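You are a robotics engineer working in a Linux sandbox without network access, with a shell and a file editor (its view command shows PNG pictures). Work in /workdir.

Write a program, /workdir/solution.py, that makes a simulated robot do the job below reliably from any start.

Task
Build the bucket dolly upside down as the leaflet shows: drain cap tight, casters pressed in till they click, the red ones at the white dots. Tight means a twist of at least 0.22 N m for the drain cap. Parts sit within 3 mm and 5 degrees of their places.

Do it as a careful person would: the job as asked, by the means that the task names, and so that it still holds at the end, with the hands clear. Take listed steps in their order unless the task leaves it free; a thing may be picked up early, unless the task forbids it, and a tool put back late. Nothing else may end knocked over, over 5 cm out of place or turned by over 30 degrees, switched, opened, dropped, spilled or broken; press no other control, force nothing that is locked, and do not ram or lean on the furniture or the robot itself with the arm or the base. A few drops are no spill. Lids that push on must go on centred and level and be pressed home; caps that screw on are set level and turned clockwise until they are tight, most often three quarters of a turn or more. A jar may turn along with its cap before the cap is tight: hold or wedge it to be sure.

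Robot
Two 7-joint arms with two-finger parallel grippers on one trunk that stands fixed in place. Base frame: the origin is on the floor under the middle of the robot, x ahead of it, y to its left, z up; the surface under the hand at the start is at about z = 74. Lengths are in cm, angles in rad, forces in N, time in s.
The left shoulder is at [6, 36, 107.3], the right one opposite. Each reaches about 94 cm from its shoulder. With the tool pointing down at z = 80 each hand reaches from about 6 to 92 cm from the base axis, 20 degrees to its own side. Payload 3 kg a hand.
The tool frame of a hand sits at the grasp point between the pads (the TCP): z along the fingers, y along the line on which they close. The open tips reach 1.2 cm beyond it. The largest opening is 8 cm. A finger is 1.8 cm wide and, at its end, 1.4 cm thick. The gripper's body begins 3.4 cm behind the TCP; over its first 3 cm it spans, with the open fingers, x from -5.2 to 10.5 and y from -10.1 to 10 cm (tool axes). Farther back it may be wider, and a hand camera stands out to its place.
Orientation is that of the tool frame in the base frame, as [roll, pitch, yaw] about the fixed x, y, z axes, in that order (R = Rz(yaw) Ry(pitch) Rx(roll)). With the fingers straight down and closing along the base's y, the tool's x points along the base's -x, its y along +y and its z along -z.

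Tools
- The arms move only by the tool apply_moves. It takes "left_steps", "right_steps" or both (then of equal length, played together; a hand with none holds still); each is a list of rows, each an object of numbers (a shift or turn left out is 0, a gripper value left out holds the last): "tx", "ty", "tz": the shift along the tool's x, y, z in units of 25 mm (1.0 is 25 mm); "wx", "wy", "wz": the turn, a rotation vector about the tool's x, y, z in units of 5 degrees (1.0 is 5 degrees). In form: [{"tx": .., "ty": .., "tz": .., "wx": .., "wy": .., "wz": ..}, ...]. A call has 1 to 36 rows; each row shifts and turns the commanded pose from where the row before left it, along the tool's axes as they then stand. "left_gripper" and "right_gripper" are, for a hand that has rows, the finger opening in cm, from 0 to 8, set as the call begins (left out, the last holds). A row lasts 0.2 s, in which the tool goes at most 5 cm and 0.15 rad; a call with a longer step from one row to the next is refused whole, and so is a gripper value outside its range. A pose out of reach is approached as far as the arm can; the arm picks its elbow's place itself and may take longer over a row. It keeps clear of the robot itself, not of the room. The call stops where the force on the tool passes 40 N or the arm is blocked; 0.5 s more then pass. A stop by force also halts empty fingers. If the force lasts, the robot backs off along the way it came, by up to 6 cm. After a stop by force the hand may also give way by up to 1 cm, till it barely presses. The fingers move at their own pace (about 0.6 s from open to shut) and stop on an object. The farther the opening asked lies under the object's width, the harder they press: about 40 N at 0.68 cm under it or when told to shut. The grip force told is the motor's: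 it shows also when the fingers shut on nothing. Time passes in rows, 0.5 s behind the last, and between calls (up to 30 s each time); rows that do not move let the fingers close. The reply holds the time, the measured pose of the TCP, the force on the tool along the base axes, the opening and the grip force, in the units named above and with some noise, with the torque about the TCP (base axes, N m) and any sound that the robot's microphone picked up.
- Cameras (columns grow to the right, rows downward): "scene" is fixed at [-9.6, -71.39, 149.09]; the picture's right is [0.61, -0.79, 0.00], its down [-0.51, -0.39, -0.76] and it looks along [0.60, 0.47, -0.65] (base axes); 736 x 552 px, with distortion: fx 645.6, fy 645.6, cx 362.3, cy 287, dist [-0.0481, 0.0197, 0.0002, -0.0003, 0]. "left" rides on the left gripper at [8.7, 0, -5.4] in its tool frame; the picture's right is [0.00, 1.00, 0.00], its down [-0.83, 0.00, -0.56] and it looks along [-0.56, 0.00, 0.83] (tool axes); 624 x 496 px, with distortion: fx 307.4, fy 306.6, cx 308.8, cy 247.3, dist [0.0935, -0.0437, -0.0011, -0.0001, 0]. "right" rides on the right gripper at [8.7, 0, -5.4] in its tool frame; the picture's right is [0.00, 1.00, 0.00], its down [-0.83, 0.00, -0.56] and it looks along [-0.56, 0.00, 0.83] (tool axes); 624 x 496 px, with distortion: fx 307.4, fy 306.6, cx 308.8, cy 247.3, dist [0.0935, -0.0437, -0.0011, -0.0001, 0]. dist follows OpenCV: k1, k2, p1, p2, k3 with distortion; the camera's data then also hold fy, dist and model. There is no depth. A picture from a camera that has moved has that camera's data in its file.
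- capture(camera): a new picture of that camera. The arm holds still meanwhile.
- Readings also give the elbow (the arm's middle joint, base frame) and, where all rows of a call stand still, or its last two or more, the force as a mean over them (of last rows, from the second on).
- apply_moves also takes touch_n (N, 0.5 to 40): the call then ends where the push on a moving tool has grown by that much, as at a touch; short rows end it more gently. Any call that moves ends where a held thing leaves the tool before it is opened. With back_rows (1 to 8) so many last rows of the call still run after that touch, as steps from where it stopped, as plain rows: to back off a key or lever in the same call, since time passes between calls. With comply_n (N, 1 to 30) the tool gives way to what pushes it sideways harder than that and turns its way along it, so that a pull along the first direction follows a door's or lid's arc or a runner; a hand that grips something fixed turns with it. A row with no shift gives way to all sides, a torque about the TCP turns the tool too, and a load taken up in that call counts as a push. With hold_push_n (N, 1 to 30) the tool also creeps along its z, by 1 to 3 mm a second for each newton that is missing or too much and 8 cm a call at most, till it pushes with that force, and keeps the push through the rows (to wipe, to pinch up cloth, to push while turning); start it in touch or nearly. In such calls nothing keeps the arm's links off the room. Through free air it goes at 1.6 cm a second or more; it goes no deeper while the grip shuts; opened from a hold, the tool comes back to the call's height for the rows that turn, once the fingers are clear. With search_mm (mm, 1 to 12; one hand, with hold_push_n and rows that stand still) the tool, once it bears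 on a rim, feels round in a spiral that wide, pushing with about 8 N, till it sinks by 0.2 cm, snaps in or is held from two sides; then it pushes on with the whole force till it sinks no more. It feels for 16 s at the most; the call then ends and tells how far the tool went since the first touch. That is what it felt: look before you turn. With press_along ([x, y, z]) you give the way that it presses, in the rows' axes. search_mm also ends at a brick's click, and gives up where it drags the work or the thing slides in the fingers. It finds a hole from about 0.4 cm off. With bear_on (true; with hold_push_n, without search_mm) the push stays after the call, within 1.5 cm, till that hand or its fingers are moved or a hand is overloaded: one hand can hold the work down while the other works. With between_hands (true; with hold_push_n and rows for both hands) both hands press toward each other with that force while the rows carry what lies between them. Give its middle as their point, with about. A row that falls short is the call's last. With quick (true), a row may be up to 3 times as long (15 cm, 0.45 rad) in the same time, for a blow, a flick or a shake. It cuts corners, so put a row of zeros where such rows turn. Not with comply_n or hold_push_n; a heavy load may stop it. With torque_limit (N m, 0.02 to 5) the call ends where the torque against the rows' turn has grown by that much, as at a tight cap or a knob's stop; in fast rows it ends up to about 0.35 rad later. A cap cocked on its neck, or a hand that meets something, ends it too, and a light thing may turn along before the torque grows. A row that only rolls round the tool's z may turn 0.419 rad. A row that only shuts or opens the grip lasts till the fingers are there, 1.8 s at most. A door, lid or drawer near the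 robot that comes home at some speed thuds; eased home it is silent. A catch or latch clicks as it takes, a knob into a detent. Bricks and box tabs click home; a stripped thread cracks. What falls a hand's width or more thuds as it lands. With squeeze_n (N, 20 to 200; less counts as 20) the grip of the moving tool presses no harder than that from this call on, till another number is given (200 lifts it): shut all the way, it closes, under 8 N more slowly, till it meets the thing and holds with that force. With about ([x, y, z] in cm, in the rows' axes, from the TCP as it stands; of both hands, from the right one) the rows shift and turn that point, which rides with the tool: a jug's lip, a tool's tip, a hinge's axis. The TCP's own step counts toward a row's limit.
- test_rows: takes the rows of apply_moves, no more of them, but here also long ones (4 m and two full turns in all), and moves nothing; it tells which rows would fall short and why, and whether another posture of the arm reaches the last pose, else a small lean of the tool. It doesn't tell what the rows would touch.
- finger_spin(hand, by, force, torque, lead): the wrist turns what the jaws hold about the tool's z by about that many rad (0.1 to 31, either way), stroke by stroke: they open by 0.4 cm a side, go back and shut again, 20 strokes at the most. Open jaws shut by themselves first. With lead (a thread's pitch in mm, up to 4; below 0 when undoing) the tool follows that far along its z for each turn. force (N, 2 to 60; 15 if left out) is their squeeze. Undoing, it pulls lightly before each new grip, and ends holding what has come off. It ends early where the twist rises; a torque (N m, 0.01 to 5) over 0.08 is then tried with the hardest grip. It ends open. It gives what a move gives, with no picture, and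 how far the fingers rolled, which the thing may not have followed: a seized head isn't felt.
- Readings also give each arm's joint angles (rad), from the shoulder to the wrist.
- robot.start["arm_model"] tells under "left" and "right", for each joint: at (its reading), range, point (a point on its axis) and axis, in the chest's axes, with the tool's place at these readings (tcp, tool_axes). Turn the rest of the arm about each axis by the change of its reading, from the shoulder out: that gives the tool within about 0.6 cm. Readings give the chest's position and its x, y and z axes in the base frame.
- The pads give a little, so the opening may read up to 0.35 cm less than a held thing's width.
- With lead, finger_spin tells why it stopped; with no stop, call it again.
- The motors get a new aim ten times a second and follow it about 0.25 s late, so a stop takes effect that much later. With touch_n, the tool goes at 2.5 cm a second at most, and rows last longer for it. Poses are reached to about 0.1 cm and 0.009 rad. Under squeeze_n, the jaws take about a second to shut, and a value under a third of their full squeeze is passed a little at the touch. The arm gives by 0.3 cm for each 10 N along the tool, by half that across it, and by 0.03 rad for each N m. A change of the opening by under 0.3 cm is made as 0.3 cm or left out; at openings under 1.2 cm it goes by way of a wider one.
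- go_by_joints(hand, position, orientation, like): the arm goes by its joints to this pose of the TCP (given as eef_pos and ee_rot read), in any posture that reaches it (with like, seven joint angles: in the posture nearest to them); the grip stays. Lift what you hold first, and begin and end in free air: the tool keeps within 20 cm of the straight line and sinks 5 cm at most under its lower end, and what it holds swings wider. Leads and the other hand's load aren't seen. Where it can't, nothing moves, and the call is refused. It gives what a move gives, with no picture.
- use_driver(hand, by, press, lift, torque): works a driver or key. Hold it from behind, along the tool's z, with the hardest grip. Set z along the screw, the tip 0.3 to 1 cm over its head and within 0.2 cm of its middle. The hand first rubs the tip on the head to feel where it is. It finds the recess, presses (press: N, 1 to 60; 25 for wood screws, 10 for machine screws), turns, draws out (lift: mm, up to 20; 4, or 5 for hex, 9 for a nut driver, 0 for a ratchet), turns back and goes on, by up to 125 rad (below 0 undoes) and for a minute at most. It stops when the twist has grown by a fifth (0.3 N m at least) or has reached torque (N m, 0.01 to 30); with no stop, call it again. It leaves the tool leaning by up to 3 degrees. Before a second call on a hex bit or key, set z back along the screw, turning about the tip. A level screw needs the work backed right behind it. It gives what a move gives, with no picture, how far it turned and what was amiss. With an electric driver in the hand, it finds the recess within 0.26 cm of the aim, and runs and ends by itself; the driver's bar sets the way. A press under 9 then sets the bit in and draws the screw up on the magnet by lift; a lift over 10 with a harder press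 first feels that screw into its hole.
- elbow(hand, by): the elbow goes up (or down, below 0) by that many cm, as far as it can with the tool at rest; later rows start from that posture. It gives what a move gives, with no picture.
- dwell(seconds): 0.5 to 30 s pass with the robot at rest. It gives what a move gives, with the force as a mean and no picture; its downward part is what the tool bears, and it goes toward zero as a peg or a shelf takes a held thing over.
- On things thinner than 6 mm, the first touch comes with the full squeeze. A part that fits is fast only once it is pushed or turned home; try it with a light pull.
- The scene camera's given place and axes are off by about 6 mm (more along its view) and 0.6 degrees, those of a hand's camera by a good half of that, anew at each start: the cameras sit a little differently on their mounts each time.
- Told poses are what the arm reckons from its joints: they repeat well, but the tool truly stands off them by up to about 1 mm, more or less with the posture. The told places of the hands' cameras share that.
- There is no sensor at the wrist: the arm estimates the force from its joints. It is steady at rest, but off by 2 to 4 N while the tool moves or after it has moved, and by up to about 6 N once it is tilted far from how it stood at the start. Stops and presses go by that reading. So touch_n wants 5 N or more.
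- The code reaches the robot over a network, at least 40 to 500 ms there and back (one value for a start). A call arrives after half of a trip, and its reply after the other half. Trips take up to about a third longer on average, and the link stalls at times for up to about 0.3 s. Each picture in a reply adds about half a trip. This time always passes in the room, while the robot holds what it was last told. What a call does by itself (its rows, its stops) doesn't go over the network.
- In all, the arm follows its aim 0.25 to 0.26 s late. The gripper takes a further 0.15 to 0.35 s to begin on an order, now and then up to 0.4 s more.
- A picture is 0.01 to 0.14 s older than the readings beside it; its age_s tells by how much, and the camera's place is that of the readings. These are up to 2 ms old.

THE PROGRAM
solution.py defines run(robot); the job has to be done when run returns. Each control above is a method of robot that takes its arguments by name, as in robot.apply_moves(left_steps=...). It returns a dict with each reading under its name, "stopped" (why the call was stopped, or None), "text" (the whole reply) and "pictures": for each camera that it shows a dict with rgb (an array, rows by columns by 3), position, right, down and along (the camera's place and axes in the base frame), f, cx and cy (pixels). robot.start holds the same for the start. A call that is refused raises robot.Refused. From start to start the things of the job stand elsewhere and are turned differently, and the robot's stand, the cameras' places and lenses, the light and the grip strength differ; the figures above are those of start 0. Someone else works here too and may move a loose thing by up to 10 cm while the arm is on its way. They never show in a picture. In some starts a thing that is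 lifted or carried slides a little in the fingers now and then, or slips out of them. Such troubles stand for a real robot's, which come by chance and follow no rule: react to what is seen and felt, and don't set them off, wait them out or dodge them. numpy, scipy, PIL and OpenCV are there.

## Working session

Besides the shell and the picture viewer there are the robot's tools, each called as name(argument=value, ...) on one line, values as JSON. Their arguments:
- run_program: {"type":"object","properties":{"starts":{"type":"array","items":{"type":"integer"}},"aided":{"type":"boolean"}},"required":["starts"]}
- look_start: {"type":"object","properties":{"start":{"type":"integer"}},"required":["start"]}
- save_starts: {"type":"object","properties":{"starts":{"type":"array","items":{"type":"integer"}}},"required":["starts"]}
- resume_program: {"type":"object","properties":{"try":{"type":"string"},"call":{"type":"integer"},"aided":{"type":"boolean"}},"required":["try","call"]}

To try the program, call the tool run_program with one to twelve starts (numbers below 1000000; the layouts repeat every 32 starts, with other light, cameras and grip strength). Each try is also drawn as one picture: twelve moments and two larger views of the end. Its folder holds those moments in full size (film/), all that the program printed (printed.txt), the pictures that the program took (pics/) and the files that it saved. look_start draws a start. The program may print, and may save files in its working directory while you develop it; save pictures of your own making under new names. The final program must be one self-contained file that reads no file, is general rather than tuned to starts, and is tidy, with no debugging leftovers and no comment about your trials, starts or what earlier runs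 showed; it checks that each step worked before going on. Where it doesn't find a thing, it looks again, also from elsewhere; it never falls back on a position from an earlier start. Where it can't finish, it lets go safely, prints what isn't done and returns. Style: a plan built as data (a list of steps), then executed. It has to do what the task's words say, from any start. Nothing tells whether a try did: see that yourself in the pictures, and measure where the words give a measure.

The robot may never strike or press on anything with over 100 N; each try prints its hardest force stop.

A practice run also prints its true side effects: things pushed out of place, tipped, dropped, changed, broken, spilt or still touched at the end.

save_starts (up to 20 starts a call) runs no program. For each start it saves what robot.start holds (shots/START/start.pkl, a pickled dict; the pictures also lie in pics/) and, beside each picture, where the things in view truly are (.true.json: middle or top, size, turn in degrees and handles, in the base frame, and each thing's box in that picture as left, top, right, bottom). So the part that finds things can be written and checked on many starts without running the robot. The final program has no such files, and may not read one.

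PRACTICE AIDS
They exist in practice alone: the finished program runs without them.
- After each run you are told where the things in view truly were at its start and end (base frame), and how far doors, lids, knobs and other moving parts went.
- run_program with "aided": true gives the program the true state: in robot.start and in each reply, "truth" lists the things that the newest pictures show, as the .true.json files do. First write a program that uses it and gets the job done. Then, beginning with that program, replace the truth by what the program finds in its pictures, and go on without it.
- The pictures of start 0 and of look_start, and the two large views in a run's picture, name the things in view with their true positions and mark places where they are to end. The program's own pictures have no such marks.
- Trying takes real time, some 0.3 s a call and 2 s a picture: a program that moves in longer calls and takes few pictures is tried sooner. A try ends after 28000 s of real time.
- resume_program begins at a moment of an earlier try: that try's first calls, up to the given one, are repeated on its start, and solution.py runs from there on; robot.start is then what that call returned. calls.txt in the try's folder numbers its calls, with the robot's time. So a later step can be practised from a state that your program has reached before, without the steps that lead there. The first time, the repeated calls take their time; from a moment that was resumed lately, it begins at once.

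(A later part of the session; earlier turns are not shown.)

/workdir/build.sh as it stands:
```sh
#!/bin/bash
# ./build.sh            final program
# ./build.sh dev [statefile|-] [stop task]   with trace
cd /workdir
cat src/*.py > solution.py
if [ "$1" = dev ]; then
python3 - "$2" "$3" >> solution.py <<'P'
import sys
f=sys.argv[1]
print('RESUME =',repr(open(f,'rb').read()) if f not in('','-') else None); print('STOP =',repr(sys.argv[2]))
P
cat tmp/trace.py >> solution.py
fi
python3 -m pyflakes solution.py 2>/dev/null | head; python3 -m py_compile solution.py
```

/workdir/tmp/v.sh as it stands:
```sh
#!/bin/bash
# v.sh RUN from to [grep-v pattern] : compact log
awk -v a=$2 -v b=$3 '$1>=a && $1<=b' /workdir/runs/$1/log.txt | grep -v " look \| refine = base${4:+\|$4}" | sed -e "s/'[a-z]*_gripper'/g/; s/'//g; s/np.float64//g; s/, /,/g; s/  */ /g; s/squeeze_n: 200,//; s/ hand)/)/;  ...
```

resume_program(try="024_start12", call=364, aided=true)

```text
start 12: the program ran to its end; ended at 980 s after 63 calls; force stops 0; side effects: none; picture: runs/027_start12/film.png
truly, at the start (base frame, cm): rubber bumper middle [44.1, -28.6, 74.8], turned -95.0 degrees; caster sleeve middle [59.7, -30.2, 75.5], turned -178.0 degrees; rubber bumper middle [46.6, -42.9, 74.8], turned 118.0 degrees; caster sleeve middle [72.1, -45.9, 75.5], turned 113.0 degrees; rubber bumper middle [53.2, -29.2, 74.8], turned 163.0 degrees; caster sleeve middle [66.9, -15.3, 75.5], turned 93.0 degrees; rubber bumper middle [61.6, -47.4, 74.8], turned 77.0 degrees; caster sleeve middle [80.3, -17.2, 75.5], turned -20.0 degrees; rubber bumper middle [82.7, -34.7, 74.8], turned 179.0 degrees; caster sleeve middle [69.0, -30.6, 75.5], turned -169.0 degrees; drain strainer middle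 [73.8, -25.5, 75.2], turned -109.0 degrees; drain gasket middle [64.1, -35.8, 74.4], turned 92.0 degrees; plain caster middle [44.3, 44.2, 75.5], turned -95.0 degrees; plain caster middle [57.9, 48.4, 75.5], turned 62.0 degrees; braked caster middle [54.0, 29.9, 78.8], turned -90.0 degrees; braked caster middle [66.9, 42.6, 78.8], turned -91.0 degrees
truly, at the end (base frame, cm): rubber bumper middle [72.5, 4.4, 78.2], turned -64.0 degrees; caster sleeve middle [46.8, -3.8, 79.5], turned -142.0 degrees; rubber bumper middle [62.7, -9.1, 78.2], turned 163.0 degrees; caster sleeve middle [62.9, 18.0, 79.5], turned 169.0 degrees; rubber bumper middle [46.8, -3.8, 78.2], turned -172.0 degrees; caster sleeve middle [62.6, -9.0, 79.5], turned 174.0 degrees; rubber bumper middle [47.0, 13.0, 78.2], turned 51.0 degrees; caster sleeve middle [46.9, 12.9, 79.5], turned 8.0 degrees; rubber bumper middle [62.9, 17.9, 78.2], turned -106.0 degrees; caster sleeve middle [72.5, 4.4, 79.5], turned -149.0 degrees; drain gasket middle [58.4, 4.5, 77.8], turned 54.0 degrees; plain caster middle [44.3, 44.2, 75.5], turned -95.0 degrees; plain caster middle [57.9, 48.4, 75.5], turned 62.0 degrees; braked caster middle [54.0, 29.9, 78.8], turned -90.0 degrees; braked caster middle [66.9, 42.6, 78.8], turned -91.0 degrees; plain caster middle [64.0, 30.2, 78.8], turned -90.0 degrees
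  ~~~~~~^^^^^^^^^^^^^^^^^^
  File "solution.py", line 2341, in co
    if s.task.startswith(STOP): raise SystemError('stop')
                                ^^^^^^^^^^^^^^^^^^^^^^^^^
SystemError: stop
```

```bash
cd /workdir && W=170 tmp/v.sh 027_start12 364 430 "refine =\|refit" | head -70; ./build.sh dev runs/024_start14/state0570.pkl
```

```text
 364 carry_out: ===== sleeve into socket 5 real 728s cpu 1s
 364 sighted: sleeve at [66.9 -9.4 75.1] right cost 3.3 w0.00/0.00 lean 0,0 -> table [ 70.5 -10.6 74.8]
 365 . r9 {g: 0.0} p[73.15,-4.06,83.62] F[-2.4,-0.1,0.7] Mz0.32 w0.0 t822.4 q[0.5,0.9,-0.1,1.3,0.1,0.9,0.4] 
 367 . r4 {g: 0.0} p[73.04,-15.45,83.54] F[-0.7,2.5,-0.2] Mz0.32 w0.0 t824.6 q[0.4,0.8,-0.1,1.6,0.1,0.8,0.3] 
 368 locate = True sleeve r0.37 [66.05,-10.58,74.79] up[0.57,0.8,0.19] yaw-65.2 TRUTH d[0.0,0.01,0.07] tilt80 yaw145.0
 368 sighted = True
 368 draw_out: 
 369 . r5 {g: 0.0} p[67.46,-9.72,81.02] F[-3.0,1.7,0.4] Mz0.25 w0.0 t827.2 q[0.5,0.7,-0.1,1.7,0.1,0.7,0.4] 
 370 . r36 {touch_n: 6} p[67.48,-9.63,77.68] F[-2.3,3.0,5.0] Mz0.26 w0.0 t835.2 
 371 . r3 {touch_n: 6} p[67.6,-9.55,77.65] F[-2.8,3.7,9.4] Mz0.31 w0.0 t836.5 
 372 . r19 {touch_n: 22} p[72.02,-9.58,77.61] F[-4.6,1.2,9.2] Mz0.16 w0.0 t841.0 
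 373 . r7 p[71.94,-9.65,80.38] F[-0.3,0.4,-2.1] Mz0.16 w0.0 t843.1 q[0.4,0.8,-0.1,1.5,0.1,0.8,0.3] 
 373 carry_out: ===== sleeve into socket 5 real 746s cpu 4s
 373 seek: [(sleeve,1)]
 374 . r13 {g: 8.0} p[65.01,-6.07,96.65] F[-0.9,0.3,0.4] Mz0.06 w8.0 t846.8 q[0.5,0.5,-0.1,1.7,0.4,1.0,1.3] 
 376 . r19 {g: 8.0} p[62.3,-17.48,94.96] F[-2.0,1.5,1.0] Mz0.21 w8.0 t851.8 q[0.3,0.3,0.0,2.0,0.0,0.8,-0.7] 
 378 . r19 {g: 8.0} p[70.65,-9.31,96.67] F[-1.3,-0.1,-1.4] Mz0.13 w8.0 t856.9 q[0.2,0.5,0.2,1.8,-0.3,0.7,-2.5] 
 379 find_all = sleeve [ 71. -10. 75.]r0.64
 379 sighted: sleeve at [ 71.1 -10. 75.2] right cost 12.7 w2.49/3.79 lean 8,4 -> table [ 63.6 -29.9 75. ]
 380 . r22 {g: 3.79} p[71.79,-9.01,81.92] F[-1.9,0.4,-0.3] Mz0.15 w3.76 t876.2 q[0.5,0.9,-0.1,1.3,-0.0,1.0,-0.5] 
 382 . r3 {g: 3.79} p[66.01,-3.24,81.83] F[-0.8,0.0,-0.8] Mz0.24 w3.76 t878.2 q[0.6,0.8,-0.1,1.5,0.0,1.0,-0.4] 
 383 locate = True sleeve r0.65 [70.31,-11.01,74.76] up[0.56,0.8,0.22] yaw-128.1 TRUTH d[0.04,0.08,0.1] tilt80 yaw145.0
 383 sighted = False
 383 carry_out: ===== sleeve into socket 5 real 780s cpu 20s
 383 sighted: sleeve at [71.1 -9.8 75.1] right cost 12.4 w2.49/3.79 lean 14,4 -> table [ 63.6 -29.9 75. ]
 384 . r4 {g: 3.79} p[72.03,-9.09,82.22] F[-1.0,1.7,0.3] Mz0.17 w3.76 t887.0 q[0.3,0.9,0.0,1.4,0.2,1.0,-0.8] 
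 386 . r3 {g: 3.79} p[66.25,-3.37,86.19] F[-1.8,1.8,1.2] Mz0.32 w3.76 t888.9 q[0.4,0.7,0.1,1.5,0.2,1.0,-0.7] 
 387 locate = True sleeve r0.58 [70.32,-11.01,74.81] up[0.57,0.8,0.18] yaw-128.9 TRUTH d[0.07,0.09,0.07] tilt80 yaw145.0
 387 sighted = True
 387 take: 
 388 . r6 {g: 3.79} p[72.47,-9.39,78.49] F[0.9,0.1,0.6] Mz0.28 w3.76 t891.6 q[0.3,1.0,0.0,1.2,0.2,1.1,-0.8] 
 389 . r9 {touch_n: 8} p[72.05,-8.95,76.01] F[0.1,0.9,1.0] Mz0.3 w3.76 t894.1 
 390 . r1 {g: 0.0} p[72.06,-8.99,76.03] F[0.0,0.1,1.1] Mz0.13 w2.29 t895.4 
 390 set_down: 
 390 enter: 
 391 . r8 {touch_n: 20} p[72.0,-9.02,78.98] F[-0.7,0.1,-1.3] Mz0.09 w2.29 t897.8 
 391 aim = [66.35,-29.87,76.1] up[-0.08,0.0,-1.0] yaw180.0 HELD 
 392 . r14 p[66.31,-29.86,79.44] F[-0.3,1.0,-0.8] Mz0.29 w2.29 t901.5 q[0.3,0.6,-0.3,1.9,0.3,0.7,-0.1] 
 393 . r27 {touch_n: 7} p[66.26,-29.83,76.07] F[-1.0,1.6,0.0] Mz0.13 w2.29 t907.4 stopped in row 26 (right): TOUCH 
 394 . r1 {g: 3.79} p[66.26,-29.83,76.07] F[-0.9,1.7,-0.1] Mz0.13 w3.78 t908.8 
 395 . r5 p[66.29,-29.88,79.62] F[-1.6,2.3,-1.6] Mz0.06 w3.78 t910.5 q[0.3,0.6,-0.2,1.9,0.3,0.7,-0.1] 
 396 . r2 p[66.26,-29.87,81.99] F[-0.7,0.5,-1.6] Mz0.27 w3.78 t911.9 
 397 locate = True sleeve r0.68 [63.4,-29.97,74.79] up[0.97,-0.08,0.23] yaw128.1 TRUTH d[0.05,0.11,0.14] tilt80 yaw85.0
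 397 carry_out: ===== sleeve into socket 5 real 813s cpu 28s
 397 sighted: sleeve at [ 64.8 -30.1 75.1] right cost 5.1 w2.49/3.79 lean 31,44 -> base [62.7 -8.9 77.9]
 398 . r6 {g: 3.79} p[66.26,-30.24,81.95] F[-1.3,1.6,2.0] Mz0.36 w3.78 t920.8 q[0.2,0.8,-0.2,1.4,0.2,1.4,0.0] 
 400 . r3 {g: 3.79} p[66.26,-38.24,82.01] F[-1.1,2.3,1.7] Mz0.2 w3.78 t922.8 q[0.2,0.9,-0.3,1.4,0.2,1.4,-0.1] 
 401 locate = True sleeve r0.85 [63.49,-29.98,74.78] up[0.97,-0.1,0.24] yaw128.1 TRUTH d[0.13,0.07,0.14] tilt80 yaw85.0
 401 sighted = True
 401 take: 
 402 . r5 {g: 3.79} p[66.35,-30.37,78.5] F[-0.4,1.0,1.2] Mz0.32 w3.78 t925.4 q[0.2,0.9,-0.2,1.4,0.3,1.4,0.0] 
 403 . r9 {touch_n: 8} p[66.26,-30.27,75.9] F[-1.6,2.2,0.8] Mz0.47 w3.78 t927.9 
 404 . r1 {g: 0.0} p[66.26,-30.27,75.92] F[-1.6,2.1,0.9] Mz0.48 w2.39 t929.2 
 404 enter: 
 405 . r8 {touch_n: 20} p[66.3,-30.21,78.94] F[-1.4,2.2,-0.9] Mz0.13 w2.39 t931.5 
 406 . r23 p[60.01,-6.51,86.83] F[-0.5,2.2,-1.4] Mz0.24 w2.31 t937.0 q[0.4,0.5,0.1,2.0,-0.1,0.7,-1.3] 
 407 regard_load: PRIOR d[-0.02,0.05,0.19] tilt49 yaw179.0
 407 regard_load = in tool: d[0. 0. 0.] [0. 0. 0.]
 407 aim = [62.83,-9.38,80.97] up[-0.18,0.68,-0.71] yaw-75.2 HELD d[-0.02,0.05,0.19] tilt49 yaw179.0
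 408 . r9 p[62.86,-9.31,84.29] F[-2.8,-0.2,1.5] Mz0.15 w2.31 t944.2 q[-0.2,0.7,0.6,1.9,0.6,0.8,-2.1] 
 409 . r24 {touch_n: 7} p[62.92,-9.34,83.24] F[-3.6,-0.3,2.1] Mz0.13 w2.31 t947.1 stopped in row 11 (right): TOUCH 
 410 . r17 {touch_n: 7} p[62.91,-9.35,83.23] F[-3.6,-0.5,2.0] Mz0.1 w2.31 t948.5 stopped in row 4 (right): TOUCH 
 411 . r3 p[62.74,-9.17,83.78] F[-2.0,0.2,0.8] Mz0.06 w2.31 t949.8 q[-0.2,0.7,0.6,1.9,0.6,0.8,-2.1] 
 412 . r21 {touch_n: 7} p[62.83,-9.23,83.27] F[-2.5,1.8,1.8] Mz0.06 w2.31 t952.0 stopped in row 7 (right): TOUCH 
 413 . r17 {touch_n: 7} p[62.83,-9.23,83.27] F[-2.7,1.6,1.9] Mz0.03 w2.31 t953.4 stopped in row 3 (right): TOUCH 
 414 . r3 p[62.6,-9.16,83.89] F[-2.7,1.8,2.0] Mz0.07 w2.31 t954.7 q[-0.2,0.7,0.6,1.9,0.6,0.7,-2.1] 
 415 . r21 {touch_n: 7} p[62.67,-9.32,82.21] F[-2.0,1.1,2.4] Mz0.26 w2.31 t958.2 stopped in row 14 (right): TOUCH 
 416 . r10 {touch_n: 7} p[62.67,-9.33,82.19] F[-2.5,1.2,2.3] Mz0.26 w2.31 t959.9 stopped in row 4 (right): TOUCH 
 417 . r3 p[62.68,-9.28,82.8] F[-4.4,3.5,2.8] Mz0.09 w2.31 t961.3 q[-0.2,0.7,0.6,1.9,0.6,0.7,-2.1] 
 418 . r14 {touch_n: 7} p[62.75,-9.48,81.71] F[-2.5,2.2,3.5] Mz0.39 w2.31 t964.2 stopped in row 11 (right): TOUCH 
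```

resume_program(try="024_start14", call=570, aided=true)

```text
start 14: the program ran to its end; ended at 1662 s after 160 calls; force stops 0; side effects: none; picture: runs/028_start14/film.png
truly, at the start (base frame, cm): rubber bumper middle [73.8, -45.0, 74.8], turned 56.0 degrees; caster sleeve middle [51.6, -28.9, 75.5], turned 55.0 degrees; rubber bumper middle [47.7, -37.8, 74.8], turned 148.0 degrees; caster sleeve middle [49.7, -48.0, 75.5], turned 124.0 degrees; rubber bumper middle [88.3, -35.8, 74.8], turned -171.0 degrees; caster sleeve middle [45.0, -26.2, 75.5], turned 127.0 degrees; rubber bumper middle [84.6, -26.4, 74.8], turned -166.0 degrees; caster sleeve middle [62.1, -54.3, 75.5], turned 29.0 degrees; rubber bumper middle [63.9, -35.1, 74.8], turned -91.0 degrees; caster sleeve middle [85.9, -0.4, 75.5], turned 70.0 degrees; drain strainer middle [86.7, -13.3, 75.2], turned -171.0 degrees; drain gasket middle [56.0, -38.7, 74.4], turned -137.0 degrees; plain caster middle [52.0, 42.4, 75.5], turned 47.0 degrees; plain caster middle [64.0, 34.2, 78.8], turned -90.0 degrees; braked caster middle [59.0, 24.9, 78.8], turned -90.0 degrees; braked caster middle [84.9, 24.1, 75.5], turned 157.0 degrees
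truly, at the end (base frame, cm): rubber bumper middle [78.4, 0.8, 78.2], turned 17.0 degrees; caster sleeve middle [53.3, -9.2, 79.5], turned 84.0 degrees; rubber bumper middle [53.2, -9.2, 78.2], turned 104.0 degrees; rubber bumper middle [69.5, -13.2, 78.2], turned -114.0 degrees; rubber bumper middle [67.7, 13.6, 78.2], turned 79.0 degrees; caster sleeve middle [69.5, -13.3, 79.5], turned 22.0 degrees; plain caster middle [67.7, 12.4, 83.1], turned -86.0 degrees; plain caster middle [78.4, -0.4, 83.1], turned -86.0 degrees; braked caster middle [52.2, 5.9, 83.1], turned -86.0 degrees; braked caster middle [53.4, -10.8, 83.1], turned -86.0 degrees; plain caster middle [69.5, -14.5, 83.1], turned -87.0 degrees
Mishap: the left hand was stopped on its way: stopped in row 4 (left hand): the held thing left the tool; the commanded pose is now the measured one.
The dolly is built.
```

```bash
cd /workdir && ./build.sh dev && du -sh runs && df -h . | tail -1
```

```text
1.9G	runs
/dev/vda        252G  3.4G   78G   5% /
```

run_program(starts=[13,16,17,18,19,20], aided=true)

```text
start 13: the program ran to its end; ended at 1309 s after 757 calls; force stops 0; side effects: none; picture: runs/029_start13/film.png
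truly, at the start (base frame, cm): rubber bumper middle [53.6, -39.7, 74.8], turned -81.0 degrees; caster sleeve middle [70.2, -37.6, 75.5], turned 180.0 degrees; rubber bumper middle [85.7, -55.8, 74.8], turned -52.0 degrees; caster sleeve middle [94.7, -38.7, 75.5], turned -171.0 degrees; rubber bumper middle [61.8, -60.3, 74.8], turned -107.0 degrees; caster sleeve middle [60.6, -51.7, 75.5], turned 102.0 degrees; rubber bumper middle [65.4, -44.1, 74.8], turned -111.0 degrees; caster sleeve middle [58.3, -46.8, 75.5], turned -57.0 degrees; rubber bumper middle [71.0, -56.2, 74.8], turned -41.0 degrees; caster sleeve middle [63.0, -37.1, 75.5], turned -151.0 degrees; drain strainer middle [89.4, -19.2, 75.2], turned -94.0 degrees; drain gasket middle [89.0, -28.5, 74.4], turned -72.0 degrees; plain caster middle [67.1, 40.4, 75.5], turned -120.0 degrees; plain caster middle [69.0, 29.2, 78.8], turned -90.0 degrees; braked caster middle [61.5, 12.4, 75.5], turned 149.0 degrees; braked caster middle [87.4, 28.0, 75.5], turned -135.0 degrees
truly, at the end (base frame, cm): rubber bumper middle [53.6, -39.7, 74.8], turned -81.0 degrees; caster sleeve middle [70.2, -37.6, 75.5], turned 180.0 degrees; rubber bumper middle [85.7, -55.8, 74.8], turned -52.0 degrees; caster sleeve middle [94.7, -38.7, 75.5], turned -171.0 degrees; rubber bumper middle [61.8, -60.3, 74.8], turned -107.0 degrees; caster sleeve middle [60.6, -51.7, 75.5], turned 102.0 degrees; rubber bumper middle [65.4, -44.1, 74.8], turned -111.0 degrees; caster sleeve middle [58.3, -46.8, 75.5], turned -57.0 degrees; rubber bumper middle [71.0, -56.2, 74.8], turned -41.0 degrees; caster sleeve middle [63.0, -37.1, 75.5], turned -151.0 degrees; plain caster middle [67.1, 40.4, 75.5], turned -120.0 degrees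; plain caster middle [69.0, 29.2, 78.8], turned -90.0 degrees; braked caster middle [61.5, 12.4, 75.5], turned 149.0 degrees; braked caster middle [87.4, 28.0, 75.5], turned -135.0 degrees; plain caster middle [81.1, 13.6, 75.5], turned 95.0 degrees; drain cap middle [76.5, -37.6, 75.9], turned 147.0 degrees
Mishap: a gasket slipped out of the fingers.
Mishap: no gasket is to be seen.
Mishap: no gasket is to be seen.
Mishap: no gasket is to be seen.
Mishap: no gasket is to be seen.
Mishap: no gasket is to be seen.
Mishap: no gasket is to be seen.
Mishap: no gasket is to be seen.
Mishap: no gasket is to be seen.
Mishap: no gasket is to be seen.
Mishap: no gasket is to be seen.
Mishap: no gasket is to be seen.
Mishap: no gasket is to be seen.
Mishap: no gasket is to be seen.
Mishap: no gasket is to be seen.
Mishap: no gasket is to be seen.
Mishap: no gasket is to be seen.
Mishap: no gasket is to be seen.
Not done: gasket over the drain; drain cap screwed tight; bumper over socket 1; bumper over socket 2; bumper over socket 3; bumper over socket 4; bumper over socket 5; sleeve into socket 1; sleeve into socket 2; sleeve into socket 3; sleeve into socket 4; sleeve into socket 5; red caster into socket 3; red caster into socket 4; grey caster into socket 1; grey caster into socket 2; grey caster into socket 5

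start 16: the program ran to its end; ended at 1799 s after 1000 calls; force stops 0; side effects: dolly caster3 on the floor; picture: runs/029_start16/film.png
truly, at the start (base frame, cm): rubber bumper middle [52.9, -32.3, 74.8], turned 102.0 degrees; caster sleeve middle [52.4, -43.4, 75.5], turned -86.0 degrees; rubber bumper middle [59.7, -44.5, 74.8], turned -95.0 degrees; caster sleeve middle [78.9, -30.8, 75.5], turned -118.0 degrees; rubber bumper middle [62.8, -32.2, 74.8], turned 179.0 degrees; caster sleeve middle [68.8, -31.4, 75.5], turned 106.0 degrees; rubber bumper middle [88.7, -32.7, 74.8], turned 134.0 degrees; caster sleeve middle [68.1, -48.9, 75.5], turned 169.0 degrees; rubber bumper middle [72.1, -42.3, 74.8], turned 119.0 degrees; caster sleeve middle [73.9, -54.1, 75.5], turned 66.0 degrees; drain strainer middle [89.1, -8.3, 75.2], turned -103.0 degrees; drain gasket middle [54.0, -52.8, 74.4], turned 66.0 degrees; plain caster middle [51.5, 44.7, 75.5], turned 57.0 degrees; plain caster middle [67.4, 48.1, 75.5], turned 87.0 degrees; braked caster middle [64.0, 24.9, 78.8], turned -90.0 degrees; braked caster middle [88.8, 31.8, 75.5], turned -157.0 degrees
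truly, at the end (base frame, cm): rubber bumper middle [83.2, -0.9, 78.2], turned 127.0 degrees; caster sleeve middle [71.9, -13.1, 79.5], turned 70.0 degrees; rubber bumper middle [56.8, -6.3, 78.2], turned -149.0 degrees; rubber bumper middle [74.9, 13.6, 78.2], turned 128.0 degrees; caster sleeve middle [83.2, -0.9, 79.5], turned 59.0 degrees; rubber bumper middle [71.9, -13.1, 78.2], turned 173.0 degrees; caster sleeve middle [74.9, 13.7, 79.5], turned 145.0 degrees; rubber bumper middle [58.6, 10.3, 78.2], turned 171.0 degrees; caster sleeve middle [58.6, 10.3, 79.5], turned 102.0 degrees; drain gasket middle [69.0, 0.8, 77.8], turned 102.0 degrees; plain caster middle [51.5, 44.7, 75.5], turned 57.0 degrees; plain caster middle [67.4, 48.1, 75.5], turned 87.0 degrees; braked caster middle [66.9, -14.3, 1.5], turned -32.0 degrees; braked caster middle [58.4, 8.8, 83.1], turned -96.0 degrees; plain caster middle [74.0, 25.2, 78.8], turned -90.0 degrees; drain cap middle [69.1, 0.7, 80.1], turned -136.0 degrees
Mishap: a red caster did not click.
Mishap: no red caster is to be seen.
Mishap: no red caster is to be seen.
Mishap: no red caster is to be seen.
Mishap: no red caster is to be seen.
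Mishap: no red caster is to be seen.
Mishap: no red caster is to be seen.
Mishap: no red caster is to be seen.
Mishap: no red caster is to be seen.
ine 2255, in call
    if _S['n'] > _S.get('n0', 0) + 1000: raise SystemError('too many calls')
                                         ^^^^^^^^^^^^^^^^^^^^^^^^^^^^^^^^^^^
SystemError: too many calls

start 17: the program ran to its end; ended at 1904 s after 1000 calls; force stops 0; side effects: dolly caster3 on the floor; picture: runs/029_start17/film.png
truly, at the start (base frame, cm): rubber bumper middle [42.7, -38.9, 74.8], turned -100.0 degrees; caster sleeve middle [40.1, -16.6, 75.5], turned 15.0 degrees; rubber bumper middle [46.1, -57.5, 74.8], turned -141.0 degrees; caster sleeve middle [70.5, -43.5, 75.5], turned 35.0 degrees; rubber bumper middle [62.0, -54.8, 74.8], turned 38.0 degrees; caster sleeve middle [80.9, -25.3, 75.5], turned -83.0 degrees; rubber bumper middle [52.0, -45.0, 74.8], turned -81.0 degrees; caster sleeve middle [75.8, -30.7, 75.5], turned 70.0 degrees; rubber bumper middle [61.6, -36.4, 74.8], turned 149.0 degrees; caster sleeve middle [44.9, -49.2, 75.5], turned -99.0 degrees; drain strainer middle [81.2, -33.3, 75.2], turned -127.0 degrees; drain gasket middle [81.0, -45.1, 74.4], turned 158.0 degrees; plain caster middle [41.7, 29.1, 75.5], turned -41.0 degrees; plain caster middle [58.1, 33.6, 78.3], turned -109.0 degrees; braked caster middle [50.7, 12.9, 75.5], turned 129.0 degrees; braked caster middle [73.9, 39.1, 75.5], turned -155.0 degrees
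truly, at the end (base frame, cm): rubber bumper middle [61.9, -19.8, 78.2], turned -179.0 degrees; caster sleeve middle [62.1, 7.1, 79.5], turned -5.0 degrees; rubber bumper middle [46.0, -14.6, 78.2], turned -72.0 degrees; caster sleeve middle [71.8, -6.5, 79.5], turned 77.0 degrees; rubber bumper middle [71.8, -6.4, 78.2], turned 137.0 degrees; caster sleeve middle [61.9, -19.9, 79.5], turned -58.0 degrees; rubber bumper middle [46.2, 2.2, 78.2], turned -13.0 degrees; rubber bumper middle [62.1, 7.1, 78.2], turned 94.0 degrees; caster sleeve middle [46.0, -14.6, 79.5], turned -29.0 degrees; drain gasket middle [57.7, -6.4, 77.8], turned -170.0 degrees; plain caster middle [41.7, 29.1, 75.5], turned -41.0 degrees; plain caster middle [58.1, 33.6, 78.3], turned -109.0 degrees; braked caster middle [46.2, 0.6, 83.1], turned -90.0 degrees; plain caster middle [64.0, 20.2, 78.8], turned -90.0 degrees; drain cap middle [57.6, -6.3, 80.1], turned -22.0 degrees; green dolly base middle [58.9, -6.3, 77.1], turned -90.0 degrees
Mishap: no red caster is to be seen.
Mishap: no red caster is to be seen.
Mishap: no red caster is to be seen.
Mishap: no red caster is to be seen.
Mishap: no red caster is to be seen.
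Mishap: no red caster is to be seen.
Mishap: no red caster is to be seen.
Mishap: no red caster is to be seen.
Mishap: no red caster is to be seen.
Mishap: no red caster is to be seen.
Mishap: no red caster is to be seen.
ine 2255, in call
    if _S['n'] > _S.get('n0', 0) + 1000: raise SystemError('too many calls')
                                         ^^^^^^^^^^^^^^^^^^^^^^^^^^^^^^^^^^^
SystemError: too many calls

start 18: the program ran to its end; ended at 1219 s after 611 calls; force stops 0; side effects: none; picture: runs/029_start18/film.png
truly, at the start (base frame, cm): rubber bumper middle [37.3, -36.0, 74.8], turned -111.0 degrees; caster sleeve middle [63.8, -50.8, 75.5], turned 60.0 degrees; rubber bumper middle [43.4, -51.7, 74.8], turned -137.0 degrees; caster sleeve middle [37.4, -23.2, 75.5], turned 96.0 degrees; rubber bumper middle [48.2, -31.4, 74.8], turned -55.0 degrees; caster sleeve middle [74.0, -12.1, 75.5], turned 83.0 degrees; rubber bumper middle [52.9, -50.3, 74.8], turned 36.0 degrees; caster sleeve middle [51.5, -41.8, 75.5], turned 11.0 degrees; rubber bumper middle [84.8, -20.3, 74.8], turned 100.0 degrees; caster sleeve middle [35.3, -6.6, 75.5], turned 67.0 degrees; drain strainer middle [58.4, -40.3, 75.2], turned 94.0 degrees; drain gasket middle [68.3, -36.8, 74.4], turned -105.0 degrees; plain caster middle [39.2, 35.8, 75.5], turned -32.0 degrees; plain caster middle [52.0, 38.6, 78.3], turned -77.0 degrees; braked caster middle [50.6, 17.2, 75.5], turned 50.0 degrees; braked caster middle [63.9, 38.3, 78.3], turned -88.0 degrees
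truly, at the end (base frame, cm): rubber bumper middle [57.1, -14.5, 78.2], turned -167.0 degrees; rubber bumper middle [41.0, -9.4, 78.2], turned -115.0 degrees; caster sleeve middle [56.7, 12.5, 79.5], turned 129.0 degrees; rubber bumper middle [66.7, -0.8, 78.2], turned 22.0 degrees; caster sleeve middle [40.8, 7.3, 79.5], turned 115.0 degrees; rubber bumper middle [56.7, 12.6, 78.2], turned 105.0 degrees; caster sleeve middle [41.1, -9.4, 79.5], turned 44.0 degrees; rubber bumper middle [40.9, 7.3, 78.2], turned -164.0 degrees; caster sleeve middle [57.0, -14.4, 79.5], turned 35.0 degrees; drain gasket middle [52.4, -1.0, 77.8], turned -69.0 degrees; plain caster middle [57.0, -15.7, 83.1], turned -90.0 degrees; plain caster middle [66.7, -2.1, 83.1], turned -89.0 degrees; braked caster middle [41.1, -11.0, 83.1], turned -89.0 degrees; braked caster middle [40.9, 5.7, 83.1], turned -89.0 degrees; plain caster middle [56.7, 11.3, 83.1], turned -90.0 degrees; drain cap middle [52.4, -1.0, 80.1], turned 175.0 degrees
The dolly is built.

start 19: the program ran to its end; ended at 1198 s after 608 calls; force stops 0; side effects: none; picture: runs/029_start19/film.png
truly, at the start (base frame, cm): rubber bumper middle [43.6, -40.7, 74.8], turned 13.0 degrees; caster sleeve middle [39.6, -25.3, 75.5], turned 154.0 degrees; rubber bumper middle [46.4, -51.9, 74.8], turned 95.0 degrees; caster sleeve middle [73.6, -42.4, 75.5], turned 155.0 degrees; rubber bumper middle [56.4, -50.7, 74.8], turned 96.0 degrees; caster sleeve middle [56.5, -34.5, 75.8], turned -90.0 degrees; rubber bumper middle [81.0, -41.0, 74.8], turned 167.0 degrees; caster sleeve middle [48.2, -62.0, 75.5], turned 175.0 degrees; rubber bumper middle [67.2, -43.2, 74.8], turned -98.0 degrees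; caster sleeve middle [82.9, -48.7, 75.5], turned -137.0 degrees; drain strainer middle [73.4, -53.3, 75.2], turned 71.0 degrees; drain gasket middle [51.5, -43.3, 74.4], turned -2.0 degrees; plain caster middle [51.7, 33.4, 75.5], turned 59.0 degrees; plain caster middle [65.2, 35.5, 75.5], turned -162.0 degrees; braked caster middle [54.0, 14.9, 78.8], turned -90.0 degrees; braked caster middle [79.1, 12.2, 75.5], turned 76.0 degrees
truly, at the end (base frame, cm): rubber bumper middle [62.7, -24.4, 78.2], turned -36.0 degrees; rubber bumper middle [46.7, -20.1, 78.2], turned 121.0 degrees; rubber bumper middle [45.8, -3.3, 78.2], turned 156.0 degrees; caster sleeve middle [62.8, -24.4, 79.5], turned -81.0 degrees; rubber bumper middle [61.5, 2.7, 78.2], turned -147.0 degrees; caster sleeve middle [46.7, -20.0, 79.5], turned -140.0 degrees; caster sleeve middle [45.9, -3.3, 79.5], turned -98.0 degrees; plain caster middle [62.9, -25.7, 83.1], turned -87.0 degrees; plain caster middle [61.6, 1.3, 83.1], turned -87.0 degrees; braked caster middle [46.0, -4.9, 83.1], turned -87.0 degrees; braked caster middle [46.8, -21.6, 83.1], turned -87.0 degrees
The dolly is built.

start 20: the program ran to its end; ended at 1161 s after 569 calls; force stops 2, the hardest at 40 N; side effects: none; picture: runs/029_start20/film.png
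truly, at the start (base frame, cm): rubber bumper middle [52.4, -42.4, 74.8], turned -169.0 degrees; caster sleeve middle [59.2, -45.2, 75.5], turned -155.0 degrees; rubber bumper middle [50.5, -51.7, 74.8], turned 166.0 degrees; caster sleeve middle [67.5, -25.9, 75.5], turned -61.0 degrees; rubber bumper middle [61.5, -37.9, 74.8], turned -96.0 degrees; caster sleeve middle [44.6, -25.7, 75.5], turned 5.0 degrees; rubber bumper middle [60.6, -56.5, 74.8], turned -148.0 degrees; caster sleeve middle [69.9, -44.7, 75.5], turned -139.0 degrees; rubber bumper middle [69.9, -38.1, 74.8], turned -93.0 degrees; caster sleeve middle [84.5, -29.4, 75.5], turned 121.0 degrees; drain strainer middle [84.3, -20.1, 75.2], turned 166.0 degrees; drain gasket middle [88.7, -47.1, 74.4], turned 158.0 degrees; plain caster middle [54.3, 31.3, 78.4], turned -104.0 degrees; plain caster middle [64.0, 29.2, 78.8], turned -90.0 degrees; braked caster middle [60.4, 13.1, 75.5], turned -99.0 degrees; braked caster middle [81.8, 34.0, 75.5], turned -76.0 degrees
truly, at the end (base frame, cm): rubber bumper middle [67.2, -20.1, 78.2], turned -135.0 degrees; caster sleeve middle [51.5, -15.0, 79.5], turned -120.0 degrees; rubber bumper middle [51.4, -15.0, 78.2], turned -164.0 degrees; caster sleeve middle [51.4, 1.7, 79.5], turned -86.0 degrees; rubber bumper middle [51.5, 1.7, 78.2], turned -132.0 degrees; caster sleeve middle [67.3, 6.9, 79.5], turned 29.0 degrees; rubber bumper middle [67.3, 6.9, 78.2], turned -171.0 degrees; caster sleeve middle [77.1, -6.6, 79.5], turned -121.0 degrees; rubber bumper middle [77.2, -6.7, 78.2], turned -35.0 degrees; caster sleeve middle [67.3, -20.2, 79.5], turned -174.0 degrees; drain gasket middle [63.0, -6.7, 77.8], turned -82.0 degrees; plain caster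 middle [67.3, -21.4, 83.1], turned -90.0 degrees; plain caster middle [77.2, -7.9, 83.1], turned -89.0 degrees; braked caster middle [51.4, 0.1, 83.1], turned -90.0 degrees; braked caster middle [51.5, -16.6, 83.1], turned -90.0 degrees; plain caster middle [67.3, 5.6, 83.1], turned -90.0 degrees
The dolly is built.
```

```bash
cd /workdir; for s in 13 16 17; do echo == $s; grep "carry_out: \|MISHAP\|sighted: " runs/029_start$s/log.txt | grep -A40 -m1 "$([ $s = 13 ] && echo gasket || echo 'red caster')" | cut -c1-150 | head -$([ $s = 13 ] && echo 6 || echo 22); done
```

```text
== 13
  91  carry_out: ===== gasket over the drain  real 365s cpu 87s
  91   sighted: gasket at [ 89.2 -28.4  74.4] right cost 3.4 w0.71/2.01 lean 17,17 -> base [68.2 -6.2 77.4]
 105    MISHAP a gasket slipped out of the fingers
 106  carry_out: ===== gasket over the drain  real 387s cpu 88s
 148   MISHAP no gasket is to be seen
 148  carry_out: ===== gasket over the drain  real 442s cpu 102s
== 16
 494  carry_out: ===== red caster into socket 3  real 1156s cpu 141s
 494   sighted: red caster at [63.9 24.9 78.9] left cost 0.5 w3.00/4.30 lean 0,0 -> base [58.4  9.  78.6]
 546   MISHAP a red caster did not click
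 546  carry_out: ===== red caster into socket 3  real 1359s cpu 143s
 546   sighted: red caster at [58.1  7.8 81.4] right cost 0.5 w3.00/4.30 lean 0,0 -> base [58.2  9.  78.5]
 551  carry_out: ===== red caster into socket 3  real 1366s cpu 145s
 593   sighted: red caster at [88.7 31.9 75.5] left cost 18.7 w6.11/7.41 lean 15,14 -> table [79.1 41.5 75.5]
 609  carry_out: ===== red caster into socket 3  real 1445s cpu 156s
 609   sighted: red caster at [77.5 45.9 75.5] left cost 10.0 w5.00/6.30 lean 45,44 -> base [58.7 10.1 78.6]
 664  carry_out: ===== red caster into socket 3  real 1656s cpu 159s
 664   sighted: red caster at [60.3 10.3 83.4] right cost 0.6 w3.00/4.30 lean 0,0 -> base [58.5 10.1 78.6]
 682  carry_out: ===== red caster into socket 4  real 1754s cpu 160s
 718   MISHAP no red caster is to be seen
 718  carry_out: ===== red caster into socket 4  real 1802s cpu 168s
 754   MISHAP no red caster is to be seen
 754  carry_out: ===== red caster into socket 4  real 1843s cpu 175s
 790   MISHAP no red caster is to be seen
 790  carry_out: ===== red caster into socket 4  real 1881s cpu 180s
 826   MISHAP no red caster is to be seen
 826  carry_out: ===== red caster into socket 4  real 1916s cpu 187s
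 866   MISHAP no red caster is to be seen
 866  carry_out: ===== red caster into socket 4  real 1958s cpu 195s
== 17
 413  carry_out: ===== red caster into socket 3  real 997s cpu 127s
 413   sighted: red caster at [73.9 39.2 75.5] left cost 9.1 w5.00/6.30 lean 45,45 -> base [46.1  1.1 78.5]
 430  carry_out: ===== red caster into socket 3  real 1035s cpu 129s
 430   sighted: red caster at [47.3  0.2 83.3] left cost 0.4 w3.00/4.30 lean 0,0 -> base [46.2  1.4 78.5]
 448  carry_out: ===== red caster into socket 4  real 1103s cpu 130s
 448   sighted: red caster at [50.7 12.8 75.5] left cost 18.5 w5.00/6.30 lean 0,0 -> table [78.4 24.7 75.5]
 463  carry_out: ===== red caster into socket 4  real 1130s cpu 133s
 463   sighted: red caster at [80.  29.3 75.5] left cost 9.8 w5.00/6.30 lean 45,45 -> base [ 46.6 -15.3  78.6]
 512  carry_out: ===== red caster into socket 4  real 1314s cpu 135s
 512   sighted: red caster at [ 45.3 -15.   83.6] left cost 0.6 w3.00/4.30 lean 0,0 -> base [ 46.6 -15.3  78.6]
 516  carry_out: ===== red caster into socket 4  real 1320s cpu 136s
 559   MISHAP no red caster is to be seen
 559  carry_out: ===== red caster into socket 4  real 1381s cpu 149s
 602   MISHAP no red caster is to be seen
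 602  carry_out: ===== red caster into socket 4  real 1441s cpu 162s
 637   MISHAP no red caster is to be seen
 637  carry_out: ===== red caster into socket 4  real 1489s cpu 169s
 685   MISHAP no red caster is to be seen
 685  carry_out: ===== red caster into socket 4  real 1559s cpu 182s
 725   MISHAP no red caster is to be seen
 725  carry_out: ===== red caster into socket 4  real 1612s cpu 190s
 761   MISHAP no red caster is to be seen
```

```bash
cd /workdir && W=190 tmp/v.sh 029_start16 494 552 "refine =" | awk '{ if ($2=="." && $0 ~ /q\[/) sub(/q\[.*\]/,""); print }' | sed 's/stopped in row/row/; s/{touch_n: 7}/t7/; s/ t[0-9.]* / /' | cut -c1-150; echo; W=190 tmp/v.sh 029_start17 463 517 "refine =" | awk '{ if ($2=="." && $0 ~ /q\[/) sub(/q\[.*\]/,""); print }' | sed 's/stopped in row/row/; s/{touch_n: 7}/t7/; s/ t[0-9.]* / /' | cut -c1-150 | (head -18; echo ...; tail -16)
```

```text
 494 refit = [69.3,-0.01,74.01] up[0.0,0.0,1.0] yaw-3.6 s0.77
 494 seated = True
 494 carry_out: ===== red caster into socket 3 real 1156s cpu 141s
 494 sighted: red caster at [63.9 24.9 78.9] left cost 0.5 w3.00/4.30 lean 0,0 -> base [58.4 9. 78.6]
 495 . r23 p[55.94,-60.06,110.01] F[-0.3,1.0,-1.1] Mz0.01 w7.98  
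 496 . l13 {g: 4.3} p[63.91,24.87,86.98] F[-1.3,1.7,1.9] Mz-0.3 w4.31  
 498 . l3 {g: 4.3} p[55.92,24.89,87.03] F[1.6,-0.2,2.6] Mz-0.13 w4.31  
 499 locate = True red caster r0.57 [63.93,26.48,74.4] up[-0.0,-0.0,1.0] yaw-90.3 TRUTH d[-0.08,0.03,0.05] tilt0 yaw-90.0
 499 sighted = True
 499 take: 
 500 . l5 {g: 4.3} p[63.92,24.82,84.93] F[1.5,-0.3,1.6] Mz-0.31 w4.31  
 501 . l14 {touch_n: 8} p[63.93,24.82,80.94] F[1.1,-1.5,2.9] Mz-0.14 w4.31 
 502 . l1 {g: 0.0} p[63.94,24.83,80.95] F[1.1,-1.5,2.7] Mz-0.12 w2.8 
 502 enter: 
 503 . l8 {touch_n: 20} p[63.87,24.83,83.95] F[1.9,0.1,-1.1] Mz-0.29 w2.74 
 504 . l9 p[55.39,4.54,91.05] F[0.4,1.6,-0.6] Mz-0.23 w2.74  
 505 regard_load: PRIOR d[0.03,0.05,1.16] tilt1 yaw-94.0
 505 regard_load = in tool: d[-0.83 0. 1.91] [ 0. 0. -0.]
 505 refit = [69.12,-0.04,74.0] up[0.0,0.0,1.0] yaw-3.6 s0.80
 505 aim = [58.13,8.31,87.03] up[-0.0,-0.0,-1.0] yaw86.4 HELD d[-0.02,-0.78,-0.76] tilt1 yaw-94.0
 506 . l5 p[58.07,8.29,90.4] F[0.0,-0.7,0.3] Mz-0.25 w2.74  
 507 . l1 p[58.12,8.15,90.36] F[-0.5,0.4,0.0] Mz-0.24 w2.74 
 508 . l24 p[58.15,8.17,88.69] F[1.0,0.4,2.9] Mz-0.18 w2.74 t984.1 row 14 (left): TOUCH 
 509 . l13 p[58.17,8.12,88.68] F[0.8,0.4,2.7] Mz-0.16 w2.74 t985.5 row 4 (left): TOUCH 
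 510 . l3 p[58.01,8.05,89.24] F[1.2,0.2,-0.9] Mz-0.31 w2.74  
 511 . l16 p[58.07,7.98,88.67] F[1.1,0.5,1.4] Mz-0.22 w2.74 t988.7 row 7 (left): TOUCH 
 512 . l13 p[58.1,7.93,88.65] F[0.9,0.4,2.2] Mz-0.21 w2.74 t990.2 row 5 (left): TOUCH 
 513 . l3 p[58.29,8.16,89.28] F[0.8,-0.2,-0.3] Mz-0.3 w2.74  
 514 . l17 p[58.2,8.13,88.64] F[1.0,1.1,2.6] Mz-0.18 w2.74 t993.6 row 8 (left): TOUCH 
 515 . l12 p[58.21,8.08,88.62] F[1.1,0.6,2.5] Mz-0.16 w2.74 t995.1 row 5 (left): TOUCH 
 516 . l3 p[58.25,8.35,89.22] F[1.4,0.1,1.0] Mz-0.19 w2.74  
 517 . l16 p[58.26,8.29,88.64] F[2.2,1.8,3.6] Mz-0.03 w2.74 t998.4 row 7 (left): TOUCH 
 518 . l12 p[58.29,8.26,88.62] F[2.0,2.2,2.6] Mz-0.05 w2.74 t999.8 row 4 (left): TOUCH 
 519 . l3 p[58.16,8.48,89.25] F[1.9,1.8,0.6] Mz-0.09 w2.74  
 520 . l17 p[58.15,8.49,88.62] F[0.9,2.2,3.7] Mz-0.04 w2.74 t1003.1 row 7 (left): TOUCH 
 521 . l12 p[58.14,8.42,88.58] F[1.4,2.0,2.4] Mz-0.17 w2.74 t1004.5 row 4 (left): TOUCH 
 522 . l3 p[57.9,8.4,89.16] F[0.7,1.6,-0.9] Mz-0.32 w2.74  
 523 . l16 p[57.93,8.27,88.6] F[-1.1,0.8,2.2] Mz-0.23 w2.74 t1007.8 row 7 (left): TOUCH 
 524 . l12 p[57.96,8.23,88.58] F[-0.2,0.1,2.8] Mz-0.27 w2.74 t1009.2 row 4 (left): TOUCH 
 525 . l3 p[57.84,8.17,89.15] F[0.3,1.0,-0.7] Mz-0.24 w2.74  
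 526 . l16 p[57.88,8.18,88.6] F[-0.1,0.0,2.7] Mz-0.26 w2.74 t1012.7 row 8 (left): TOUCH 
 527 . l12 p[57.88,8.17,88.59] F[0.1,-0.1,3.1] Mz-0.28 w2.74 t1014.0 row 4 (left): TOUCH 
 528 . l4 p[57.99,7.77,89.17] F[-0.1,0.9,-0.1] Mz-0.24 w2.74  
 529 . l16 p[58.07,7.69,88.56] F[-0.5,1.0,1.6] Mz-0.13 w2.74 t1017.7 row 8 (left): TOUCH 
 530 . l12 p[58.12,7.77,88.57] F[-0.2,0.8,1.1] Mz-0.17 w2.74 t1019.2 row 4 (left): TOUCH 
 531 . l5 p[58.03,8.6,89.11] F[1.6,-0.6,-0.4] Mz-0.23 w2.74  
 532 . l16 p[58.16,8.58,87.76] F[0.9,0.1,1.1] Mz-0.02 w2.74 t1024.1 row 14 (left): TOUCH 
 533 . l5 p[58.16,8.57,87.76] F[0.2,0.2,6.0] Mz0.0 w2.74  
 534 . l5 p[58.19,8.5,87.75] F[-0.8,0.2,11.9] Mz-0.04 w2.74  
 535 . l5 p[58.2,8.47,87.74] F[-1.6,-1.2,15.9] Mz0.0 w2.74  
 536 . l5 p[58.23,8.35,87.68] F[-1.4,-2.4,18.9] Mz-0.07 w2.74  
 537 . l5 p[58.28,8.28,87.64] F[-1.2,-3.2,22.2] Mz-0.15 w2.74  
 538 . l5 p[58.31,8.16,87.61] F[-1.6,-4.7,26.3] Mz-0.12 w2.74  
 539 . l5 p[58.3,8.02,87.54] F[-1.4,-5.7,28.7] Mz-0.12 w2.77  
 540 . l5 p[58.31,7.93,87.41] F[-0.5,-8.1,31.4] Mz-0.12 w2.77  
 541 . l5 p[58.32,7.83,87.29] F[-1.1,-9.6,32.8] Mz-0.11 w2.77  
 542 . l5 p[58.22,8.24,85.31] F[-3.7,-3.4,24.0] Mz-0.08 w2.77  
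 543 . l4 p[58.19,8.47,85.36] F[2.3,-3.6,4.8] Mz-0.2 w2.77  
 544 . l1 p[58.13,8.55,85.4] F[1.3,-2.8,1.1] Mz-0.22 w2.77 
 545 . l1 {g: 4.3} p[58.15,8.62,85.39] F[1.5,-1.0,0.6] Mz-0.21 w4.26 
 546 . l5 p[58.14,8.64,88.93] F[1.2,1.0,-0.6] Mz-0.16 w4.26  heard: thud,thud heard: thud,thud
 546 MISHAP a red caster did not click
 546 carry_out: ===== red caster into socket 3 real 1359s cpu 143s
 546 sighted: red caster at [58.1 7.8 81.4] right cost 0.5 w3.00/4.30 lean 0,0 -> base [58.2 9. 78.5]
 547 . l14 p[55.88,59.95,109.92] F[0.9,0.1,-1.7] Mz-0.16 w4.26  
 548 . r17 {g: 4.3} p[58.23,7.74,89.43] F[-0.4,0.1,0.5] Mz0.16 w4.26  
 550 . r3 {g: 4.3} p[66.07,7.77,89.5] F[-1.4,-1.6,1.4] Mz0.13 w4.26  
 551 refit = [69.24,0.65,74.0] up[0.0,-0.0,1.0] yaw-6.0 s0.70
 551 locate = False red caster r0.57 [58.73,10.49,76.95] up[-0.0,0.0,1.0] yaw-96.2 
 551 sighted = False
 551 carry_out: ===== red caster into socket 3 real 1366s cpu 145s
 551 seek: [(red caster,1)]
 552 . r16 {g: 8.0} p[62.42,9.05,96.84] F[2.7,-2.2,-1.9] Mz-0.09 w7.98  

 463 locate = True red caster r0.68 [78.53,24.81,75.5] up[-0.02,1.0,-0.0] yaw1.0 TRUTH d[0.1,0.08,0.0] tilt91 yaw1.0
 463 carry_out: ===== red caster into socket 4 real 1130s cpu 133s
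 463 sighted: red caster at [80. 29.3 75.5] left cost 9.8 w5.00/6.30 lean 45,45 -> base [ 46.6 -15.3 78.6]
 464 . l31 {g: 6.3} p[80.05,31.46,81.77] F[1.2,-1.0,0.6] Mz-0.22 w6.33  
 466 . l3 {g: 6.3} p[74.25,37.28,81.78] F[1.0,-0.8,1.3] Mz0.07 w6.33  
 467 locate = True red caster r0.81 [78.45,24.81,75.5] up[-0.02,1.0,-0.0] yaw0.9 TRUTH d[0.03,0.08,-0.0] tilt91 yaw1.0
 467 sighted = True
 467 take: 
 468 . l5 {g: 6.3} p[80.07,31.41,78.35] F[1.3,0.9,0.7] Mz-0.03 w6.33  
 469 . l1 p[79.97,31.45,78.37] F[1.8,0.7,0.8] Mz-0.18 w6.33 
 470 . l9 {touch_n: 8} p[79.96,31.57,75.71] F[1.1,-0.8,1.1] Mz0.06 w6.33 
 471 . l1 {g: 0.0} p[79.97,31.57,75.76] F[0.7,-0.5,1.3] Mz0.12 w4.91 
 471 enter: 
 472 . l8 {touch_n: 20} p[79.95,31.53,78.8] F[1.8,-1.6,-1.9] Mz-0.09 w4.91 
 473 . l36 p[46.29,-16.77,91.18] F[-0.1,-0.2,-2.5] Mz0.2 w4.88  
 474 . l2 p[45.25,-18.23,91.27] F[-0.5,-0.1,-1.7] Mz0.33 w4.88 
 475 regard_load: PRIOR d[-0.1,0.03,0.4] tilt45 yaw146.0
 475 regard_load = in tool: d[0. 0. 0.] [0. 0. 0.]
...
```

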